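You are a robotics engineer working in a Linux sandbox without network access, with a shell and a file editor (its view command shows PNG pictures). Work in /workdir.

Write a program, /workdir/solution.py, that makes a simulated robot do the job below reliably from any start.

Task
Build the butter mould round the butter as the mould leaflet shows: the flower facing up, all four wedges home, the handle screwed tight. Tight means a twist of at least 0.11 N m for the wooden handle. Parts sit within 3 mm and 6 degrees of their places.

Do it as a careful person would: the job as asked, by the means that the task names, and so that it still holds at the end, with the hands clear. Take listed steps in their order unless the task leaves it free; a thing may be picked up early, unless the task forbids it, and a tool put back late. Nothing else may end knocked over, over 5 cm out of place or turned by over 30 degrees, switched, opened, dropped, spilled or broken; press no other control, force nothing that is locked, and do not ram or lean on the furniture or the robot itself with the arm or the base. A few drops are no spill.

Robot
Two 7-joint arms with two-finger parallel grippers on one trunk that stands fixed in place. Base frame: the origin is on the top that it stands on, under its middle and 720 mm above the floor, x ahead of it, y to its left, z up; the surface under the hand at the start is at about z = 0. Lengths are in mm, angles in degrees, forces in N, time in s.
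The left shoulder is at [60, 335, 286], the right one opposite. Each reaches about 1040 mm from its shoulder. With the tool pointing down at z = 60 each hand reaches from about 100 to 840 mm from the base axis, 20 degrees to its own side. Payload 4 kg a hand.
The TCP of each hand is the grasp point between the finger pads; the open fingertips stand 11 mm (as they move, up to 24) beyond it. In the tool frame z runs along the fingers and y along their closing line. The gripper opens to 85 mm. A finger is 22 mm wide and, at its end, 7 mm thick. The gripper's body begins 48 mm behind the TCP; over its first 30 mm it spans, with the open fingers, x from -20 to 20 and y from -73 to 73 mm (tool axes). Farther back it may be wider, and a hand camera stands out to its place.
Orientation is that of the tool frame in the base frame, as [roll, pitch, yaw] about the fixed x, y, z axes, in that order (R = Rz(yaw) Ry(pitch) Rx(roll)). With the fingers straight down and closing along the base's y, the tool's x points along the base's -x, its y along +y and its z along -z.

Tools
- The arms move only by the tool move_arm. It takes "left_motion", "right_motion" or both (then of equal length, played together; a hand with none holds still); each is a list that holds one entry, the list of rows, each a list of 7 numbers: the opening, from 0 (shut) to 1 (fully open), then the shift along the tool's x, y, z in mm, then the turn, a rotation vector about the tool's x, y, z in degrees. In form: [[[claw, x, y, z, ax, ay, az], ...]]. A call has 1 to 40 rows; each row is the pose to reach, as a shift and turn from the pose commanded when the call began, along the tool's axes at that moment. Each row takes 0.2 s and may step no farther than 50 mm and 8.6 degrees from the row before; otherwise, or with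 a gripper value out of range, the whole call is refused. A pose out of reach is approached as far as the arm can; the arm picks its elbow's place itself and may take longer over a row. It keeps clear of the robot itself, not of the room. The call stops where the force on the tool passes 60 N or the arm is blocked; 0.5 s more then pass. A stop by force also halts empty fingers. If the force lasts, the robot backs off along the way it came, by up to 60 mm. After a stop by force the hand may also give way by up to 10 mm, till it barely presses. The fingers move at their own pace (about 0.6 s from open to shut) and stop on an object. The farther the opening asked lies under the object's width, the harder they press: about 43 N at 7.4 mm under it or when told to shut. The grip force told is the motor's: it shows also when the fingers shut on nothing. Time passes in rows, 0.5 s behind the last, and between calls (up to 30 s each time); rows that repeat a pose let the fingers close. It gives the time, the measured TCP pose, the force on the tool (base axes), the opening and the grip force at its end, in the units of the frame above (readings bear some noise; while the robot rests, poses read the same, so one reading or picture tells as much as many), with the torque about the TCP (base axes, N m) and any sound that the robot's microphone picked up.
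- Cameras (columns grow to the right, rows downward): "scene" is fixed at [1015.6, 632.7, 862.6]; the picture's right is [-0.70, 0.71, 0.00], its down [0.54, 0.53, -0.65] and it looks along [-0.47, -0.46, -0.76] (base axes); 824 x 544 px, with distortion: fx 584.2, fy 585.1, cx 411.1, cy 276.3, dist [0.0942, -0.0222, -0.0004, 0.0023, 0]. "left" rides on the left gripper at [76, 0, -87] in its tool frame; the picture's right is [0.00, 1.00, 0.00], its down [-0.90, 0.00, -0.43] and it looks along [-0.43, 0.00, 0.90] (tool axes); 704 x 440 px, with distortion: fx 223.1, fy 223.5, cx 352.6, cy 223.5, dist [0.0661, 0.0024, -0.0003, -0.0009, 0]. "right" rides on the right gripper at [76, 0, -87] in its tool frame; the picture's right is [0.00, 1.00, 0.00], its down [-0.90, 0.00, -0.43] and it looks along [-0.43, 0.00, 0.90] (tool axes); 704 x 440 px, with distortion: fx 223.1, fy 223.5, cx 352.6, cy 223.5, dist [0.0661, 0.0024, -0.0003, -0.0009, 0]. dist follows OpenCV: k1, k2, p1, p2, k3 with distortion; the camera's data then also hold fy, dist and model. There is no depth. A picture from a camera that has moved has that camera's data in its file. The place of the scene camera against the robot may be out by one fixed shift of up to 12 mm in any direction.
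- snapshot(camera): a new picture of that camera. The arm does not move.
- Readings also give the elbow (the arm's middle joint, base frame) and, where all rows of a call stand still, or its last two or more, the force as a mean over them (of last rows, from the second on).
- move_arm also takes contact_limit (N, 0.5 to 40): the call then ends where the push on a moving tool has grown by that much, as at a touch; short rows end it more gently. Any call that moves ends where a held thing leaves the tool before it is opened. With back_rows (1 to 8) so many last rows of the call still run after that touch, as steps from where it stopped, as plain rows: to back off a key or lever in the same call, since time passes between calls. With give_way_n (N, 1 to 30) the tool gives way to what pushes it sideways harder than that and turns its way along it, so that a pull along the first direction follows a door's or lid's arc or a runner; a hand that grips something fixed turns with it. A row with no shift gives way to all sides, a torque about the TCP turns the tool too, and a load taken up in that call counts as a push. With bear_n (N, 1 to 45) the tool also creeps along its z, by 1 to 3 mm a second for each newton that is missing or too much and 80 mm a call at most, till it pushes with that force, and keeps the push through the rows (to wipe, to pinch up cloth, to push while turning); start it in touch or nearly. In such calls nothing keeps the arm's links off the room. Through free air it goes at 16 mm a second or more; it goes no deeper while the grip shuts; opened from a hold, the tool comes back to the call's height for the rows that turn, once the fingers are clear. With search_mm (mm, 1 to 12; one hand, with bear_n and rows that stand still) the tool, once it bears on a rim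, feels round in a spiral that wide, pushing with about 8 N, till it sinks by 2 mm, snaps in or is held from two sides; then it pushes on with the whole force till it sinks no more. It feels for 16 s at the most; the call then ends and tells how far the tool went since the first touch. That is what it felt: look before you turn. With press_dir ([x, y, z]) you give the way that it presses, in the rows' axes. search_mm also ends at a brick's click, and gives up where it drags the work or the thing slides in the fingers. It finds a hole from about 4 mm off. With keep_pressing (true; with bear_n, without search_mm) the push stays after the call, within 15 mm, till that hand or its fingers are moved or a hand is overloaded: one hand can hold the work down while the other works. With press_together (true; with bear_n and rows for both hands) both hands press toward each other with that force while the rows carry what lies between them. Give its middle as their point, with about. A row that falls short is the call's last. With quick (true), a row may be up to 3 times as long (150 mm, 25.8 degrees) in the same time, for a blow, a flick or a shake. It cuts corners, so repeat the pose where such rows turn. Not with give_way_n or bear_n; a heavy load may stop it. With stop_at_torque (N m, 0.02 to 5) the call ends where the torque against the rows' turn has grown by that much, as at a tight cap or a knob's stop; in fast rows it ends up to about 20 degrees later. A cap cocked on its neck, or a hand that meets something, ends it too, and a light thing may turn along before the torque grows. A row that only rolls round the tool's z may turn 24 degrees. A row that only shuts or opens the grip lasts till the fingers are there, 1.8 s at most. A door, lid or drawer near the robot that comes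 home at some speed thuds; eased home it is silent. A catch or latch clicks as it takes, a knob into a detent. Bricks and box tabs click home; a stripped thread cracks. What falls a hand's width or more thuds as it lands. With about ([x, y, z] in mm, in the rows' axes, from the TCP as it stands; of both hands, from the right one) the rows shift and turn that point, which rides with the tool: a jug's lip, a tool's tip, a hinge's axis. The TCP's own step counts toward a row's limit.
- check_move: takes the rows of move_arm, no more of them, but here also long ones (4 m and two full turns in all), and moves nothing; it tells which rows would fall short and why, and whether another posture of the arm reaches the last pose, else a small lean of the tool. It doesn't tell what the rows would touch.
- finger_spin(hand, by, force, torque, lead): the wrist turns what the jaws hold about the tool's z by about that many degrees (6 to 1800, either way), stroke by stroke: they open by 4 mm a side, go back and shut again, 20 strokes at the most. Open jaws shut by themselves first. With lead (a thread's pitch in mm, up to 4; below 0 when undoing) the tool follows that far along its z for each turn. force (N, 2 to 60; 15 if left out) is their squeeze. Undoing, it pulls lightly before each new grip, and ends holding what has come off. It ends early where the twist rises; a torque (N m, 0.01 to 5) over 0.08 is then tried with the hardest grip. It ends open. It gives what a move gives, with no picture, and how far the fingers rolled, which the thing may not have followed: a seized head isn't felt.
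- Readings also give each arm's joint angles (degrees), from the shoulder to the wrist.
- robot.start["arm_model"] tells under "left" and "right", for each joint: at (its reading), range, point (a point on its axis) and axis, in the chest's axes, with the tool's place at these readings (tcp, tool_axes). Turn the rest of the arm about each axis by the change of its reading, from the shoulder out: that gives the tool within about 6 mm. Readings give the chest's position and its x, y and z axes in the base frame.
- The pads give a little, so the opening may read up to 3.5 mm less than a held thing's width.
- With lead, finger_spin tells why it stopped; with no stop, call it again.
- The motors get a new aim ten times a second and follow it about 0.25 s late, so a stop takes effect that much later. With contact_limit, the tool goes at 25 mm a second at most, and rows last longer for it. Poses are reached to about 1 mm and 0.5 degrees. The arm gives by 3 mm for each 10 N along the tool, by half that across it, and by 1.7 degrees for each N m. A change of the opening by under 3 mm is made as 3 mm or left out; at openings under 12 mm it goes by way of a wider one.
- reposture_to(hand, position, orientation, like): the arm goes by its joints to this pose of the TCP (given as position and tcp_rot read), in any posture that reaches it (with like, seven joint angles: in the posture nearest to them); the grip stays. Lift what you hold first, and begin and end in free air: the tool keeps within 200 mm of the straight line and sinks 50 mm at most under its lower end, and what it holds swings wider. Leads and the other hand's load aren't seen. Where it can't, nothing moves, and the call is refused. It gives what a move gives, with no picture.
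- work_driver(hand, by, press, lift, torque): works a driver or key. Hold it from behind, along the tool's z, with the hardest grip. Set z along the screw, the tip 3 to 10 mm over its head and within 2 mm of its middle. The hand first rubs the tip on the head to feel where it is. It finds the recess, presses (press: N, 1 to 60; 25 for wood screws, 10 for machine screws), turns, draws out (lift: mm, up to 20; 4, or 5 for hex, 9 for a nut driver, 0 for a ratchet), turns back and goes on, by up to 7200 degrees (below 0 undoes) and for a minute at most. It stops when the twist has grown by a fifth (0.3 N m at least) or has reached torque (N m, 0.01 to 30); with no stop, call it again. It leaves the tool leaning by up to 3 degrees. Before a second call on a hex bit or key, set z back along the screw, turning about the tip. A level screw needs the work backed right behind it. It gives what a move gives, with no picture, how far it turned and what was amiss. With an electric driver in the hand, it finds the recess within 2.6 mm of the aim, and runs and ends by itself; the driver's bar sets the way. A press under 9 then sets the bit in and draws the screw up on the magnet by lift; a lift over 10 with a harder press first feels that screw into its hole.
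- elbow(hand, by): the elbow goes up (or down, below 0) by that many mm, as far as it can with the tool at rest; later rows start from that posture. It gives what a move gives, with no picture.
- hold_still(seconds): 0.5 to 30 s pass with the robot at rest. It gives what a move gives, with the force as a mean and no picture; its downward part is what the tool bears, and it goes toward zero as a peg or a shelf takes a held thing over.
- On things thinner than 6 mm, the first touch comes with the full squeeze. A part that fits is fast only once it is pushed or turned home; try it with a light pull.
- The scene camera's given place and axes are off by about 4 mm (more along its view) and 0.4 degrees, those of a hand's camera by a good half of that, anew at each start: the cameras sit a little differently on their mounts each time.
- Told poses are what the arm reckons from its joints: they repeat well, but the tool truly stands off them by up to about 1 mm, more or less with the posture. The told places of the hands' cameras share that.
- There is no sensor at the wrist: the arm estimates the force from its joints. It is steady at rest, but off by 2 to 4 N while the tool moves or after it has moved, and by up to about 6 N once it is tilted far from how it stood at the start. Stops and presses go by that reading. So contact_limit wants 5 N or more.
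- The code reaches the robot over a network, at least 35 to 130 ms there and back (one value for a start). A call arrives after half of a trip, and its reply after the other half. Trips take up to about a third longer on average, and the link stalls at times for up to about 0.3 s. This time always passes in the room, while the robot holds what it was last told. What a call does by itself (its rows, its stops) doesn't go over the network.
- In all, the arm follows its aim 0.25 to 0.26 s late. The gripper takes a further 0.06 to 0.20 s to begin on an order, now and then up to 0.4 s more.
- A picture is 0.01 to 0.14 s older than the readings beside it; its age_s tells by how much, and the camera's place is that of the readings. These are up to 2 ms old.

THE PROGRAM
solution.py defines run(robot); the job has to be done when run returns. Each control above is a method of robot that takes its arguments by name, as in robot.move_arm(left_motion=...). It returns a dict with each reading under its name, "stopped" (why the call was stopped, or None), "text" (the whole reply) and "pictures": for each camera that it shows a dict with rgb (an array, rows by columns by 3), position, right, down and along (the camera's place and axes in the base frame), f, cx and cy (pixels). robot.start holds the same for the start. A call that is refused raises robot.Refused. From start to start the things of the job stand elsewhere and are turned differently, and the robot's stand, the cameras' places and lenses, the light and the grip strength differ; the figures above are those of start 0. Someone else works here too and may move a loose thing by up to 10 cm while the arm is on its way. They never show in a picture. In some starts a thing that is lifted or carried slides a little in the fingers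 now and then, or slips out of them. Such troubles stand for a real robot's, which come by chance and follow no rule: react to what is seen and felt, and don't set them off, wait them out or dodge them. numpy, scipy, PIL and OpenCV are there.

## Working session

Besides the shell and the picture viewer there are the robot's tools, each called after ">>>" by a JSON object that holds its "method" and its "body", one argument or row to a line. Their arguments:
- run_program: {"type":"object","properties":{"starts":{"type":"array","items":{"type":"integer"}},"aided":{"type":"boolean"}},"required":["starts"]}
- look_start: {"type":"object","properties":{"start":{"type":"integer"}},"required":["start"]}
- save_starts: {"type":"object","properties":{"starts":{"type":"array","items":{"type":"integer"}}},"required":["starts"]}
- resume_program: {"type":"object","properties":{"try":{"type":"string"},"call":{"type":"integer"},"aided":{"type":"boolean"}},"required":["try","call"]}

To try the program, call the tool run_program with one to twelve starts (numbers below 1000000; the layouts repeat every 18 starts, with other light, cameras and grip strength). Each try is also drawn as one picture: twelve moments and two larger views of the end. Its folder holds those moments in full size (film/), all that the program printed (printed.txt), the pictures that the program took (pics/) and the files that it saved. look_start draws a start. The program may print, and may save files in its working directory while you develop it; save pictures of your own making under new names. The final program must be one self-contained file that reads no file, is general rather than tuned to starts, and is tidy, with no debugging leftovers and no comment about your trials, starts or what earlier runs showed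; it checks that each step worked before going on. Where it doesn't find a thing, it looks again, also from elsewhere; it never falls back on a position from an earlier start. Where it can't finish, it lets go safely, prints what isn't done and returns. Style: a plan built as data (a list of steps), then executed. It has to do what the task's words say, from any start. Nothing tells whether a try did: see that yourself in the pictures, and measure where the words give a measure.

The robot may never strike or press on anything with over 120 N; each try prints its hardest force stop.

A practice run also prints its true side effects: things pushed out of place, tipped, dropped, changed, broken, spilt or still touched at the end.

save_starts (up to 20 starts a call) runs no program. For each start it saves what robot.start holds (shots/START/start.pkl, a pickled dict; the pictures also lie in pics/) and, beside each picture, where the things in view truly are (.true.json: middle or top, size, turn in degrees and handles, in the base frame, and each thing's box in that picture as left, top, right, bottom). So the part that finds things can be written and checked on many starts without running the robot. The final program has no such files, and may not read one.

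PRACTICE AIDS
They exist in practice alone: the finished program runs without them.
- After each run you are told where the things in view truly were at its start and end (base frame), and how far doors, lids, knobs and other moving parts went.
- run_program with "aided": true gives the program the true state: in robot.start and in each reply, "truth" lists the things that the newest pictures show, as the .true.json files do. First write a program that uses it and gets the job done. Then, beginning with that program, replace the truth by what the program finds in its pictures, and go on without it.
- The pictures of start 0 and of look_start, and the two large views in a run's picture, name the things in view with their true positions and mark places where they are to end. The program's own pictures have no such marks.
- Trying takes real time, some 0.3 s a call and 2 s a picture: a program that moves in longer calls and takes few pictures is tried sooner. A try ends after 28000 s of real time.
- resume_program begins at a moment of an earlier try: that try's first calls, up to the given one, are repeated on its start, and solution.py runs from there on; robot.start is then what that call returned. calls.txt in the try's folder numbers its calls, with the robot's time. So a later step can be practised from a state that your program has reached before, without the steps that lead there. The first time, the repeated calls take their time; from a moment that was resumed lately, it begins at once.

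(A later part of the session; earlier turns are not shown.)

```bash
cd /workdir; cat parts/e_grips.py parts/g_plan.py parts/c_arm.py
```

```text
# ---------------------------------------------------------------- choosing a grip

@dataclass
class Grip:
    """The fingertips' pose on a part, the part's width there, and how much wider the fingers come."""
    tips: np.ndarray
    width: float
    room: float = 14

    @property
    def tool(self):
        return self.tips @ frame(z=-fingertip(self.width))

    @property
    def opening(self):
        return min(self.width + self.room, FULL_OPENING)


# The grips by which upright parts are fitted, and how far they may be shifted along the part.
USUAL_GRIPS = {
    "end": (Grip(downward(0, 0, 39), 16, 26), ()),
    "side": (Grip(downward(0, 0, 35), 16, 26), (20, -20)),
    "plate": (Grip(downward(0, 0, 3), 54, 22), (12, -12, 22, -22)),
    "butter": (Grip(downward(0, 0, 8), 52, 22), ()),
    "wedge": (Grip(downward(0, 0, 52), 16, 16), ()),
    "lid": (Grip(downward(0, 0, 16), 26, 24), ()),
    "handle": (Grip(downward(0, 0, 22), 35.5, 24), ()),
}
SIDE_TOP_GRIP = Grip(downward(0, 0, 56.5), 16)


def across(axes, z, half_x, half_y, half_z):
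    """Pairs of a block's faces, each as a pose with its y through them, and the block's half sizes in that pose."""
    pairs = {"x": (frame(z=z, yaw=90), (half_y, half_x, half_z)), "y": (frame(z=z), (half_x, half_y, half_z)),
             "z": (frame(z=z, roll=90), (half_x, half_z, half_y))}
    return [pairs[axis] for axis in axes]


# The faces by which a part can be held when it lies otherwise.
FACES = {
    "end": across("xyz", 35.5, 28, 8, 35.5),
    "side": across("yz", 32.5, 88, 8, 32.5),
    "plate": across("yz", 8, 50.8, 26.8, 8),
    "butter": across("yz", 19, 49.7, 26, 19),
    "wedge": across("xy", 50, 4.7, 7.7, 19.7) + across("z", 35, 4.7, 7.7, 35),
    "lid": across("yz", 7.3, 50.8, 26.9, 7.3) + [(frame(z=21.5, yaw=yaw), (3, 13, 6)) for yaw in (0, 90)],
    "handle": [(frame(z=34, yaw=yaw), (3, 17.75, 4.5)) for yaw in (0, 12, -12, 24, -24, 36, -36)] + across("z", 26, 6, 6, 26),
}
PAD = box(np.arange(-9.75, 10, 1.5), (0,), np.arange(-1, -29, -1.5))     # points of a pad, 2.25 square mm each


def usual_grips(kind):
    """The usual grip and variants of it for tight places, each with its cost."""
    grip, shifts = USUAL_GRIPS[kind]
    for room, back, shift, flip in itertools.product((grip.room, 9), (0, 3, 6), (0, *shifts), (0, 180)):
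        yield back + abs(shift) / 8 + 2 * (room < grip.room), Grip(grip.tips @ frame(x=shift, z=-back, yaw=flip), grip.width, room)


@functools.cache
def other_grips(kind, *ups):
    """Grips, each with its cost, that keep the gripper off the ground with these directions of the part pointing up."""
    shape, ups, grips = SHAPES[kind], unit(np.array(ups)), []
    for (faces, half), angle, flip in itertools.product(FACES[kind], range(0, 360, 4), (0, 180)):
        width, axes = 2 * half[1], (faces @ frame(pitch=angle) @ frame(yaw=flip))[:3, :3]
        if (ups @ axes[:, 2]).max() > -0.54 or (ups @ axes[:, 0]).min() < -0.66:
            continue
        tips = carry(faces, box(*(np.linspace(-h - 10, h + 10, 9) if k != 1 else (0,) for k, h in enumerate(half))))
        gripper = (gripper_shape(round(width)).corners - UP * fingertip(width)) @ axes.T
        for up in ups:
            lack = (shape.corners @ up).min() + 1.5 - (gripper @ up).min() - tips @ up
            tips = tips + np.outer(lack.clip(0) / (axes[:, 2] @ up), axes[:, 2])
        for tip in tips[np.unique((tips / 3).round(), axis=0, return_index=True)[1]]:
            touching = (abs(carry(inv(faces), tip + PAD @ axes.T)[:, ::2]) < half[::2]).all(1)
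            if touching.sum() >= 19:
                centre, pose = PAD[touching].mean(0), frame(*tip)
                pose[:3, :3] = axes
                lever = norm(carry(inv(pose), shape.middle)[::2] - centre[::2])
                cost = ((lever + 25) / np.sqrt(touching.sum()) + norm(centre + UP * 10) / 10
                        + (angle_between(-axes[:, 2], ups[-1]) / 30) ** 2 + 3 * (width > 68))
                grips += [(cost, Grip(pose, width, 20)), (cost + 1, Grip(pose, width, 8))]
    return grips


class GripPlanner:
    """Finds how a thing can be picked up without touching others, and where it has to be put down first."""

    def __init__(self, bench, thing, seat=np.eye(4)):
        self.bench, self.thing, self.seats = bench, thing, (seat, seat @ HALF_TURN)
        self.free_places = functools.cache(lambda posture, turn: list(itertools.islice(
            bench.free_places(thing, resting(thing.shape, *posture) @ frame(yaw=turn)), 120)))

    def is_clear(self, grip, pose, margin, along=(0, 20, 50)):
        """Whether the gripper can come to the thing at this pose, and shut."""
        thing = self.thing
        if strain(pose @ grip.tool @ frame(z=-along[-1] - 20)) == np.inf:
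            return False
        for back, opening in ((0, grip.width), *((back, grip.opening) for back in along)):
            gripper, tool = gripper_shape(round(opening)), pose @ grip.tool @ frame(z=-back)
            _, ys, zs = carry(tool, gripper.corners).T
            if (zs.min() < min(margin, 0.5) or ys.min() < -300 or ys.max() > 820
                    or opening > grip.width and gap(gripper, tool, thing.shape, pose) < 1
                    or self.bench.clearance(gripper, tool, thing) < margin):
                return False
        return True

    def possible(self, options, pose, margin):
        """Those of the grips that can take the thing at this pose, the best first."""
        costs = sorted(((cost + strain(pose @ grip.tool), grip) for cost, grip in options), key=lambda entry: entry[0])
        return (grip for cost, grip in costs[:2500] if cost < np.inf and self.is_clear(grip, pose, margin))

    def carry_to(self, places, pose, margin):
        """A grip that takes the thing from its pose to one of the places, which differ only in spot and heading."""
        options = other_grips(self.thing.kind, *(tuple(p[2, :3].round(2)) for p in (pose, places[0]))) if places else ()
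        for grip in itertools.islice(self.possible(options, pose, margin), 60):
            costs = [strain(place @ grip.tool) + rank / 30 for rank, place in enumerate(places)]
            for rank in np.argsort(costs):
                if costs[rank] < np.inf and self.is_clear(grip, places[rank], 1.2, (0, 30)):
                    return grip, places[rank], False

    def advance(self, pose, margin):
        """A way to take the thing from this pose to its seat, or a quarter turn nearer to upright."""
        turns, now = self.thing.habit.postures, Thing(self.thing.kind, pose).posture
        if pose[2, 2] > 0.9:
            for grip in self.possible(usual_grips(self.thing.kind), pose, margin):
                return grip, min(self.seats, key=lambda seat: strain(seat @ grip.tool)), True
        for posture, turn in itertools.product(turns, (0, 180)):
            if turns[posture] < turns[now] and (found := self.carry_to(self.free_places(posture, turn), pose, margin)):
                return found

    def make_room(self, pose, margin):
        """A way to put the thing, lying as it does, where it can be taken further."""
        places = max((self.free_places(self.thing.posture, turn) for turn in (0, 180)),
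                     key=lambda places: places[0][2, :3] @ pose[2, :3] if places else -1)
        return self.carry_to(list(itertools.islice((place for place in places if self.advance(place, 1.4)), 5)), pose, margin)

    def plan(self, aside):
        """The grip, the pose that the thing is to get, and whether that is its seat; None if there is no grip."""
        for margin, way in itertools.product((1.4, 0.3, -1.5), (self.advance, self.make_room)[aside:]):
            if found := way(self.thing.pose, margin):
                trace("grip", self.thing, margin, self.thing.pose @ found[0].tool, found[0].opening, found[1], found[1] @ found[0].tool)
                return found

    def ways_out(self):
        """Shifts along the ground that bring the thing to where it lies freer, the best first."""
        bench, thing, shifts = self.bench, self.thing, []
        afloat = raised(thing.pose, 2)
        least = min(bench.clearance(thing.shape, afloat, thing), 1) - 1.5
        for way in ring(10, 0, 24):
            for count in range(1, 21):
                pose = frame(*count * way) @ afloat
                if bench.clearance(thing.shape, pose, thing) < least:
                    break
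                if count > 1 and is_within(thing.middle + count * way, HANDY_AREA):
                    shifts.append((bench.crowding(thing, pose) + count / 3, count * way))
        return [shift for _, shift in sorted(shifts, key=lambda entry: entry[0])]

    def drag(self):
        """The poses between which the shut fingers, pressed on the thing's top, can draw it out of a tight spot."""
        bench, thing, gripper = self.bench, self.thing, gripper_shape(0)
        spots = (thing.pose @ FACES[thing.kind][0][0])[:3, 3] + np.vstack([np.zeros(3), ring(12, 0, 8), ring(24, 0, 8)])
        tops = np.min([bench.ground(spots + offset) for offset in ring(3, 0, 4)], 0)
        spots[:, 2] = bench.ground(spots)
        starts = [downward(*spot, heading, lean) @ frame(11 * np.sign(lean), 0, -fingertip(0))
                  for spot in spots[tops > bench.ground(spots, thing) + 4][:5]
                  for heading, lean in itertools.product(range(0, 360, 15), (0, 15, -15, 30, -30, 45))]

        def is_open(tool):
            return strain(tool) < np.inf and bench.clearance(gripper, raised(tool, -2), thing) > 2

        starts = sorted((start for start in starts if is_open(start) and is_open(raised(start, 30))
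                         and gap(gripper, start, thing.shape, thing.pose) > -2), key=strain)
        for shift, start in itertools.product(self.ways_out()[:60], starts[:25]):
            if all(is_open(frame(*share * shift) @ start) for share in np.linspace(1, 0, 9)):
                trace("drag", thing, start, shift)
                return start, frame(*shift) @ start
        raise Setback(f"the {thing.kind} cannot be gripped where it lies", thing)


# ---------------------------------------------------------------- the plan

@dataclass(eq=False)
class Step:
    name: str
    kind: str
    seat: np.ndarray                    # in the frame of the base
    entry: float = 0                    # how far above its seat the part first meets others
    begin: object = Worker.sink
    finish: tuple = (Worker.release,)
    play: tuple = (3, 3, 3)             # how far from its seat the part is once begun
    host: str = "end"                   # the kind of part whose play the seat shares


PLAN = [
    Step("left end", "end", frame(0, 60, 24), 6, host=None),
    Step("right end", "end", frame(0, -60, 24), 6, host=None),
    Step("flower plate", "plate", frame(0, 0, 30, yaw=-90), 65),
    Step("butter", "butter", frame(0, 0, 46, yaw=-90), 49),
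    Step("near side", "side", frame(-36, 0, 30, yaw=-90), 0, Worker.hang_on_tenons, (Worker.push_home,), (3, 38, 3)),
    Step("far side", "side", frame(36, 0, 30, yaw=-90), 0, Worker.hang_on_tenons, (Worker.push_home,), (3, 38, 3)),
    Step("far left wedge", "wedge", frame(50.4, 60, 44.5), 30),
    Step("far right wedge", "wedge", frame(50.4, -60, 44.5), 30),
    Step("near left wedge", "wedge", frame(-50.4, 60, 44.5, yaw=180), 30),
    Step("near right wedge", "wedge", frame(-50.4, -60, 44.5, yaw=180), 30),
    Step("lid", "lid", frame(0, 0, 84, yaw=-90), 11),
    Step("handle", "handle", frame(0, 0, 114), 13, Worker.sink, (Worker.screw_tight, Worker.close_up), (3, 3, 10), "lid"),
]


def run(robot):
    worker, setback = Worker(robot, PLAN), None
    worker.hand.make_ready()
    while worker.open_steps() and worker.setbacks < MOST_SETBACKS:
        try:
            if setback:
                worker.recover(setback)
                setback = None
            else:
                worker.perform(worker.open_steps()[0])
        except Setback as trouble:
            print(f"Setback: {trouble}.")
            setback = trouble
            worker.setbacks += 1
    worker.withdraw()
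    left = [step.name for step in worker.open_steps()]
    print(f"Not done: {', '.join(left)}." if left else "The mould is built.")


# ---------------------------------------------------------------- the arm

SHOULDER = np.array([60.0, 335.0, 286.0])
UPPER_ARM, FOREARM, HAND = 420.8, 314.4, 309.5
FULL_OPENING = 85.0


class Setback(Exception):
    """Something did not go as planned; thing is the one whose place is now in doubt."""

    def __init__(self, message, thing=None):
        super().__init__(message)
        self.thing = thing


def downward(x, y, z, heading=0.0, lean=0.0):
    """The tool with its fingers down and its camera toward heading; lean tips the fingers that way."""
    return frame(x, y, z, roll=180, pitch=-lean, yaw=heading)


def heading_of(tool):
    return wrapped(bearing(tool[:3, 1]) + 90)


def plumb(tool):
    return downward(*tool[:3, 3], heading_of(tool))


def wrist_angle(tool):
    """Where the last joint stands while the hand hangs plumb at this place and heading."""
    return wrapped(bearing(tool[:3, 3] - SHOULDER) - heading_of(tool))


def raised_elbow(tool):
    """The elbow and the wrist, from the shoulder, with the elbow as high as it can be."""
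    wrist = tool[:3, 3] - HAND * tool[:3, 2] - SHOULDER
    way = unit(wrist)
    along = min((UPPER_ARM ** 2 - FOREARM ** 2 + wrist @ wrist) / (2 * norm(wrist)), UPPER_ARM)
    return along * way + np.sqrt(UPPER_ARM ** 2 - along ** 2) * unit(UP - way * way[2]), wrist


def strain(tool):
    """How awkward a pose of the tool is; inf if a joint is at its end, or the camera or the elbow hangs low."""
    lean, turn = angle_between(tool[:3, 2], -UP), abs(wrist_angle(tool))
    if lean > 57 or tool[2, 0] < -0.66 or turn > 155:
        return np.inf
    elbow, wrist = raised_elbow(tool)
    hinge, bend = np.cross(wrist - elbow, tool[:3, 2]), angle_between(wrist - elbow, tool[:3, 2])
    if (min(norm(wrist), norm(wrist - 70 * tool[:3, 2])) < 256 or norm(wrist) > 725 or bend > 108 or elbow[2] < 0.43 * elbow[0]
            or angle_between(hinge, np.cross(UP, wrist)) > 75 or angle_between(hinge, -tool[:3, 1]) > 158):
        return np.inf
    return (lean / 30) ** 2 + turn / 100 + (15 / bend) ** 2


def between(start, end, stride):
    """Poses from start to end, eased at both ends; the wrist turns the way that stays within its range."""
    first, last = (bearing(pose[:3, 3] - SHOULDER) - wrist_angle(pose) for pose in (start, end))
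    leaning = frame(yaw=-first) @ start
    turn = np.r_[0, 0, 0, change_between(leaning, frame(yaw=-last) @ end)[3:]]
    shift = end[:3, 3] - start[:3, 3]
    count = int(max(norm(shift) / stride, (abs(last - first) + norm(turn)) / 7.5)) + 1
    paces = np.r_[0.5, np.ones(count - 1), 0.5] if count > 1 else np.ones(1)
    poses = []
    for share in np.cumsum(paces) / paces.sum():
        poses.append(frame(yaw=first + share * (last - first)) @ leaning @ from_change(share * turn))
        poses[-1][:3, 3] = start[:3, 3] + share * shift
    return poses


class Hand:
    """The left arm with its gripper and camera."""

    def __init__(self, robot):
        self.robot, self.opening, self.camera_error = robot, FULL_OPENING, np.eye(4)
        self.note(robot.start)

    def note(self, reply):
        self.pose = self.aim = frame(*reply["left_position"], *reply["left_tcp_rot"])
        self.width, self.squeeze = reply["left_gripper_width"], reply["left_grasp_force"]
        self.elbow, self.stopped = reply["left_elbow"], reply.get("stopped")
        return reply

    def call(self, control, **arguments):
        try:
            return self.note(control(**arguments))
        except self.robot.Refused as refusal:
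            raise Setback(f"a call was refused: {refusal}") from refusal

    def send(self, changes, **options):
        """Sends rows, and keeps track of the commanded pose from which the next ones will count."""
        aim = self.aim @ from_change(changes[-1])
        rows = [[self.opening / FULL_OPENING, *map(float, change)] for change in changes]
        self.call(self.robot.move_arm, left_motion=[rows], **options)
        error = change_between(aim, self.pose)
        if not self.stopped and norm(error) < 4:
            self.aim = aim @ from_change(error * 0.3 * np.any(changes))

    def make_ready(self):
        """Parks the right hand beside the work and brings the left wrist toward the middle of its range."""
        start = self.robot.start
        right = frame(*start["right_position"], *start["right_tcp_rot"])
        parking = np.r_[carry(inv(right), np.array([450.0, -420.0, 300.0])), 0, 0, 0]
        unwinding = np.r_[0, 0, 0, 0, 0, -0.4 * start["left_joint angles"][6]]
        shares = np.linspace(0, 1, 14)[1:]
        self.send(np.outer(shares, unwinding), right_motion=[[[1.0, *map(float, s * parking)] for s in shares]])

    def move(self, *legs, **options):
        """Follows legs of (pose, mm a row) and comes to rest; returns whether nothing stopped it."""
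        poses = []
        for goal, stride in legs:
            poses += between(poses[-1] if poses else self.aim, goal, stride)
        while poses:
            changes = []
            while poses and len(changes) < 39 and (not changes or norm(changes[-1][3:]) < 160):
                changes.append(change_between(self.aim, poses.pop(0)))
            self.send(changes + changes[-1:], **options)
            if self.stopped:
                return False
        return True

    def raise_elbow(self):
        """Keeps the upper arm well above the table; turns of the hand make the elbow sag."""
        sag = float(SHOULDER[2] + raised_elbow(self.pose)[0][2] - self.elbow[2])
        if sag > 15:
            self.call(self.robot.elbow, hand="left", by=sag - 2)

    def set_opening(self, opening):
        self.opening = float(np.clip(opening, 0, FULL_OPENING))
        self.send(np.zeros((1, 6)))

    def spin(self, by, **options):
        self.call(self.robot.finger_spin, hand="left", by=by, **options)
        self.opening = self.width

    def felt_squeeze(self):
        """The grip force as a mean of three readings."""
        readings = []
        for _ in range(3):
            self.send(np.zeros((1, 6)))
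            readings.append(self.squeeze)
        return np.mean(readings)

    def holds_something(self):
        return self.width > 3 and self.squeeze > 0.7

    def look(self):
        picture = self.robot.snapshot(camera="left")["pictures"]["left"]
        return View(picture, self.pose, told_camera(picture) @ self.camera_error, gripper_shape(self.width))
```

```bash
cd /workdir; cat dev_tail.py; cat ev.py
```

```text
# ================================================================ development harness
import warnings; warnings.simplefilter("ignore")
exec(open('/workdir/vistools.py').read())
import os, traceback, json
DEV = json.load(open('/workdir/dev.json'))
LOG = open('log.txt', 'w', buffering=1)
RES = open('residuals.txt', 'w', buffering=1)
STATE = dict(n=0, truth=[], k=0, t=0, worker=None)

def fmt(a):
    if isinstance(a, np.ndarray): return str(desc(a) if a.shape == (4, 4) else a)
    if isinstance(a, Thing): return f"{a.kind}{desc(a.pose)}" + (f" terr={terr(a.kind, a.pose, STATE['truth']):.1f}" if STATE['truth'] else '')
    if isinstance(a, Fit): return f"q={a.quality:.2f} l={100*a.latest:.0f} n={a.count} {desc(a.pose)}"
    if isinstance(a, float): return f"{a:.2f}"
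    return str(a)

def trace(tag, *args):
    views = next((a for a in args if isinstance(a, list)), None)
    extra = ''
    if views:
        thing = next(a for a in args if isinstance(a, Thing)); found = next(a for a in args if isinstance(a, Fit))
        STATE['k'] += 1; os.makedirs('fits', exist_ok=True)
        w = STATE['worker']
        pickle.dump(dict(tag=tag, kind=thing.kind, prior=thing.pose, pose=found.pose, views=[v.tag for v in views],
                         cameras=[v.camera for v in views], others=[(t.kind, t.pose) for t in w.bench.things if t is not thing]),
                    open(f"fits/{STATE['k']:03d}.pkl", 'wb'))
        extra = f" fit#{STATE['k']}"
    print(f"  {tag}:", *(fmt(a) for a in args if not isinstance(a, list)), extra, file=LOG)

class Recorder:
    def __init__(s, robot): s.r = robot; s.start = robot.start; s.Refused = robot.Refused; STATE['truth'] = robot.start.get('truth') or []
    def __getattr__(s, name):
        def call(**k):
            STATE['n'] += 1
            r = getattr(s.r, name)(**k)
            if r.get('truth'):
                STATE['recent'] = STATE.get('recent', [])[-3:] + [r['truth']]; STATE['truth'] = sum(STATE['recent'], [])
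            opts = {a: b for a, b in k.items() if not a.endswith('motion')}
            if 'left_position' in r:
                rows = k.get('left_motion', [[]])[0]
                now = frame(*r['left_position'], *r['left_tcp_rot'])
                if rows and 'pose' in STATE: print(STATE['n'], int(bool(r['stopped'])), norm(rows[-1][1:4]), *(now - STATE['pose'] @ from_change(rows[-1][1:]))[:3, 3].round(2), file=RES)
                STATE['pose'] = now
                print(f"#{STATE['n']} t={r['t']} {name[:4]} {len(rows)} {opts or ''} p={r['left_position']} r={r['left_tcp_rot']} F={r['left_ft_force']} w={r['left_gripper_width']} g={r['left_grasp_force']} j7={r['left_joint angles'][6]},{wrist_angle(now):.0f},sag={286 + raised_elbow(now)[0][2] - r['left_elbow'][2]:.0f},j={np.round(r['left_joint angles'][:6]).astype(int).tolist()}".replace(', ', ' '),
                      r['stopped'] or '', *(l for l in r['text'].split('\n') if not l.startswith(('left_', 'right_', 'chest', 't:', 'left joints', 'right joints', 'truth')) and l.strip() and l.strip() != r['stopped']), file=LOG)
            return r
        return call

_look = Hand.look
def look(self):
    v = _look(self); v.tag = STATE['n']; os.makedirs('views', exist_ok=True)
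    pic = dict(v.picture); pic['rgb'] = cv2.imencode('.png', pic['rgb'][..., ::-1], [cv2.IMWRITE_PNG_COMPRESSION, 1])[1]
    pickle.dump(dict(pic=pic, tool=v.tool, camera=v.camera, width=self.width, truth=STATE['truth']), open(f"views/{v.tag:03d}.pkl", 'wb'))
    print(f"#{v.tag} look", file=LOG)
    return v
Hand.look = look

def pack(t): return dict(t.__dict__, seated=next((i for i, st in enumerate(PLAN) if st is t.seated), None))
def unpack(t): return Thing(**dict(t, seated=None if t['seated'] is None else PLAN[t['seated']]))
def dump_state(w, name, **more):
    pickle.dump(dict(things=[pack(t) for t in w.bench.things], lost=[pack(t) for t in w.bench.lost], colour=w.bench.table_colour, err=w.hand.camera_error,
                     opening=w.hand.opening, aim=w.hand.aim, n=STATE['n'], surveys=w.surveys, setbacks=w.setbacks, **more), open(f'{name}.pkl', 'wb'))

class Enough(BaseException): pass

_init, _perform, _recover, _ready, _line_up, _run, _hunt = Worker.__init__, Worker.perform, Worker.recover, Hand.make_ready, Worker.line_up, run, Worker.search
def init(w, robot, plan):
    _init(w, robot, plan); STATE['worker'] = w
    if DEV.get('resume'):
        d = pickle.load(open(DEV['resume'], 'rb')); STATE['n'] = d['n']
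        w.bench.things = [unpack(t) for t in d['things']]; w.bench.lost = [unpack(t) for t in d['lost']]; w.bench.table_colour = d['colour']
        w.hand.camera_error, w.hand.opening, w.hand.aim, w.surveys, w.setbacks = d['err'], d['opening'], d['aim'], d['surveys'], d['setbacks']
        allthings = w.bench.things + w.bench.lost
        w.base, = [t for t in allthings if t.kind == 'base']
        if 'doubt' in d:
            w.held = None if d['held'] is None else allthings[d['held']]; w.grip, w.taken_from = d['grip'], d['taken']
            STATE['pending'] = Setback('resumed', None if d['doubt'] is None else allthings[d['doubt']])
def ready(h):
    if not DEV.get('resume'): _ready(h)
def perform(w, step):
    if STATE.get('pending'): raise STATE.pop('pending')
    index = PLAN.index(step)
    if STATE['n'] > 2: w.hand.send(np.zeros((1, 6))); dump_state(w, f"state{STATE['n']}")
    print(f"=== step {index} {step.name} (resume at call {STATE['n']}) cpu {time.process_time():.0f}", file=LOG)
    if index >= DEV.get('until', 99): raise Enough
    _perform(w, step)
def recover(w, setback):
    a = w.bench.things + w.bench.lost
    w.hand.send(np.zeros((1, 6)))
    dump_state(w, f"state{STATE['n']}", held=a.index(w.held) if w.held else None, doubt=a.index(setback.thing) if setback.thing else None, grip=w.grip, taken=w.taken_from)
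    print(f"  SETBACK {setback} (resume at call {STATE['n']}) cpu {time.process_time():.0f}", file=LOG)
    if w.setbacks > DEV.get('patience', 99): raise Enough
    _recover(w, setback)
_draw = Worker.draw_out
def draw(w, *a):
    STATE["draws"] = STATE.get("draws", 0) + 1
    if STATE["draws"] > DEV.get("draws", 4): raise Enough
    _draw(w, *a)
Worker.draw_out = draw
def hunt(w, views, area, *a):
    b = w.bench; t0 = time.process_time(); n = STATE['n']
    if not any(is_within(t.middle, area) for t in b.lost): return
    os.makedirs('hunts', exist_ok=True)
    pickle.dump(dict(views=[v.tag for v in views], cameras=[v.camera for v in views], area=area, things=[pack(t) for t in b.things], lost=[pack(t) for t in b.lost], colour=b.table_colour, args=a), open(f"hunts/{n}_{len(a)}.pkl", 'wb'))
    _hunt(w, views, area, *a)
    print(f"  hunted#{n} {time.process_time() - t0:.0f}s, lost:", b.lost_kinds(), file=LOG)
def line_up(w, step, far, near):
    index = PLAN.index(step)
    if index in DEV.get('drops', ()) and index not in STATE.setdefault('dropped', set()):
        STATE['dropped'].add(index); rng = np.random.default_rng(int(abs(w.hand.pose[0, 3]) * 1000) + DEV.get('seed', 0))
        move = w.hand.move
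        def dropping(*legs, **o):
            poses = []
            for goal, stride in legs: poses += between(poses[-1] if poses else w.hand.aim, goal, stride)
            k = max(2, int(len(poses) * rng.uniform(*DEV.get('share', (0.15, 0.9))))); poses = poses[:k][:38]
            rows = [[w.hand.opening / 85, *map(float, change_between(w.hand.aim, p))] for p in poses]
            rows.append(list(rows[-1])); o = min(1, (w.hand.width + 14) / 85)
            for r in rows[-3:]: r[0] = o
            w.hand.note(w.hand.robot.move_arm(left_motion=[rows])); w.hand.set_opening(0)
            return True
        w.hand.move = dropping
        try: w.travel(w.seat_of(step) @ far @ inv(w.grip))
        finally: del w.hand.move
    return _line_up(w, step, far, near)
Worker.__init__, Worker.perform, Worker.recover, Hand.make_ready, Worker.line_up, Worker.search = init, perform, recover, ready, line_up, hunt

def run(robot):
    robot = Recorder(robot); t0 = time.process_time()
    try:
        try: _run(robot)
        except Enough: pass
        if DEV.get('extra'): exec(open(DEV['extra']).read(), dict(globals(), w=STATE['worker'], robot=robot))
    except Exception:
        traceback.print_exc(file=LOG); print(traceback.format_exc()[-300:])
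    print('cpu', round(time.process_time() - t0), 'calls', STATE['n'])
# ev.py run dirs: events after the first survey, compactly
import sys,re
for d in sys.argv[1:]:
    print('#####',d); on=False; last=''
    for l in open(f'/workdir/runs/{d}/log.txt'):
        l=l.strip()
        if l.startswith('=== step'):
            m=re.match(r'=== step (\d+) (.*?) \(resume at call (\d+)\)',l)
            if m[1]!=last: print(f'\n[{m[1]} {m[2]} @{m[3]}]',end=' ')
            else: print(f'@{m[3]}',end=' ')
            last=m[1]
        elif l.startswith('SETBACK'):
            on=True; m=re.match(r'SETBACK (.*?) \(resume at call (\d+)\)',l); print(f'!{m[1].replace("the ","")}@{m[2]}',end=' ')
        elif l.startswith('found:') and on:
            m=re.match(r'found: (\w+)\[(.*?)\]( terr=(\S+))? q=(\S+)',l); print(f'<{m[1]} {" ".join(str(round(float(x))) for x in m[2].split())} e{m[4]} q{m[5][1:]}>',end=' ')
        elif l.startswith('suspect:'):
            m=re.match(r'suspect: (\w+)\[(.*?)\]( terr=(\S+))? q=(\S+)',l)
            if float(m[5])<.56: print(f'?{m[1]} e{m[4]} q{m[5][1:]}',end=' ')
        elif l.startswith('hunted') and '[]' not in l: print('LOST',l.split('lost:')[1],end=' ')
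        elif l.startswith('drag:'): print('DRAG',end=' ')
        elif l.startswith('grip:'):
            m=re.match(r'grip: \w+\[.*?\]( terr=\S+)? (\S+)',l); print('g'+('' if m[2]=='1.40' else m[2]),end=' ')
        elif 'Traceback' in l: print('CRASH')
    print()
```

>>> {"method": "resume_program", "body": {
  "try": "033_start17",
  "call": 119,
  "aided": true
}}

```text
start 17: the program ran to its end; ended at 1406 s after 372 calls; force stops 0; side effects: none; picture: runs/034_start17/film.png
truly, at the start (base frame, mm): mould end middle [490.0, -68.0, 46.0], turned 173.0 degrees; mould side middle [609.0, -83.0, 43.0], turned 83.0 degrees; mould end middle [430.0, -61.0, 46.0], turned 173.0 degrees; mould side middle [549.0, -76.0, 43.0], turned 83.0 degrees; locking wedge middle [620.0, 381.0, 47.0], turned 91.0 degrees; locking wedge middle [619.0, 427.0, 47.0], turned 91.0 degrees; locking wedge middle [618.0, 473.0, 47.0], turned 91.0 degrees; locking wedge middle [617.0, 519.0, 47.0], turned 91.0 degrees; flower plate middle [523.0, 363.0, 18.0], turned -179.0 degrees; cold butter block middle [521.0, 448.0, 29.0], turned -179.0 degrees; mould lid middle [520.0, 533.0, 32.0], turned -179.0 degrees; wooden handle middle [404.0, 385.0, 27.0], turned 59.0 degrees; butter board middle [513.0, 448.0, 21.0], turned 91.0 degrees; mould wall board middle [524.0, -73.0, 5.0], turned 83.0 degrees; mould base middle [500.0, 200.0, 15.0], turned 90.0 degrees; mould leaflet middle [250.0, 224.0, 133.0], turned 89.0 degrees
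truly, at the end (base frame, mm): mould end middle [500.0, 140.0, 60.0], turned -90.0 degrees; mould side middle [609.0, -83.0, 43.0], turned 83.0 degrees; mould end middle [500.0, 260.0, 60.0], turned 90.0 degrees; mould side middle [549.0, -76.0, 43.0], turned 83.0 degrees; locking wedge middle [620.0, 381.0, 47.0], turned 91.0 degrees; locking wedge middle [619.0, 427.0, 47.0], turned 91.0 degrees; locking wedge middle [618.0, 473.0, 47.0], turned 91.0 degrees; locking wedge middle [617.0, 519.0, 47.0], turned 91.0 degrees; flower plate middle [411.0, 716.0, 8.0], turned -48.0 degrees; cold butter block middle [550.0, 457.0, 29.0], turned -177.0 degrees; mould lid middle [522.0, 536.0, 32.0], turned -179.0 degrees; wooden handle middle [401.0, 387.0, 27.0], turned 131.0 degrees; butter board middle [513.0, 448.0, 21.0], turned 91.0 degrees; mould base middle [500.0, 200.0, 15.0], turned 90.0 degrees; bottled pears jar middle [569.0, 926.0, -37.0], turned 20.0 degrees; mould leaflet middle [250.0, 222.0, 133.0], turned 89.0 degrees
Setback: resumed.
Setback: the end has not been found.
Setback: the end has not been found.
Setback: the end has not been found.
Setback: the end has not been found.
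Setback: the plate cannot be gripped where it lies.
cpu 2339 calls 491
```

```bash
cd /workdir; python3 ev.py 034_start17; grep -n "hunted\|cpu" runs/034_start17/log.txt | cut -c1-150 | head -50
```

```text
##### 034_start17
!resumed@120 LOST  ['plate'] <plate 498 287 52 178 -4 106 e10.2 q.65> ?end e145.0 q.14 ?end e146.9 q.13 LOST  ['end'] 
[0 left end @153] LOST  ['end'] ?end e21.9 q.35 LOST  ['end'] !end has not been found@193 LOST  ['end'] ?end e179.1 q.15 ?end e182.3 q.20 LOST  ['end'] @218 LOST  ['end'] LOST  ['end'] !end has not been found@251 LOST  ['end'] ?end e38.6 q.16 ?end e26.2 q.20 LOST  ['end'] @276 LOST  ['end'] LOST  ['end'] !end has not been found@309 LOST  ['end'] LOST  ['end'] @322 !end has not been found@323 LOST  ['end'] <end 497 256 38 90 0 178 e0.9 q.79> @342 g g g 
[2 flower plate @388] g DRAG <plate 519 533 25 -180 0 1 e157.7 q.76> g-1.50 g-1.50 g-1.50 g-1.50 !plate cannot be gripped where it lies@491 
2:  SETBACK resumed (resume at call 120) cpu 0
15:  hunted#132 10s, lost: ['plate']
43:  hunted#132 148s, lost: ['end']
45:=== step 0 left end (resume at call 153) cpu 161
62:  hunted#169 29s, lost: ['end']
87:  hunted#185 27s, lost: ['end']
89:  SETBACK the end has not been found (resume at call 193) cpu 238
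101:  hunted#204 11s, lost: ['end']
122:  hunted#204 134s, lost: ['end']
124:=== step 0 left end (resume at call 218) cpu 384
141:  hunted#234 27s, lost: ['end']
158:  hunted#250 359s, lost: ['end']
160:  SETBACK the end has not been found (resume at call 251) cpu 792
172:  hunted#262 11s, lost: ['end']
193:  hunted#262 189s, lost: ['end']
195:=== step 0 left end (resume at call 276) cpu 993
212:  hunted#292 489s, lost: ['end']
229:  hunted#308 455s, lost: ['end']
231:  SETBACK the end has not been found (resume at call 309) cpu 1964
244:  hunted#321 15s, lost: ['end']
250:  hunted#321 164s, lost: ['end']
252:=== step 0 left end (resume at call 322) cpu 2144
254:  SETBACK the end has not been found (resume at call 323) cpu 2144
267:  hunted#335 12s, lost: ['end']
281:  hunted#335 11s, lost: []
283:=== step 0 left end (resume at call 342) cpu 2169
345:=== step 2 flower plate (resume at call 388) cpu 2185
386:  hunted#416 8s, lost: []
474:  SETBACK the plate cannot be gripped where it lies (resume at call 491) cpu 2339
```

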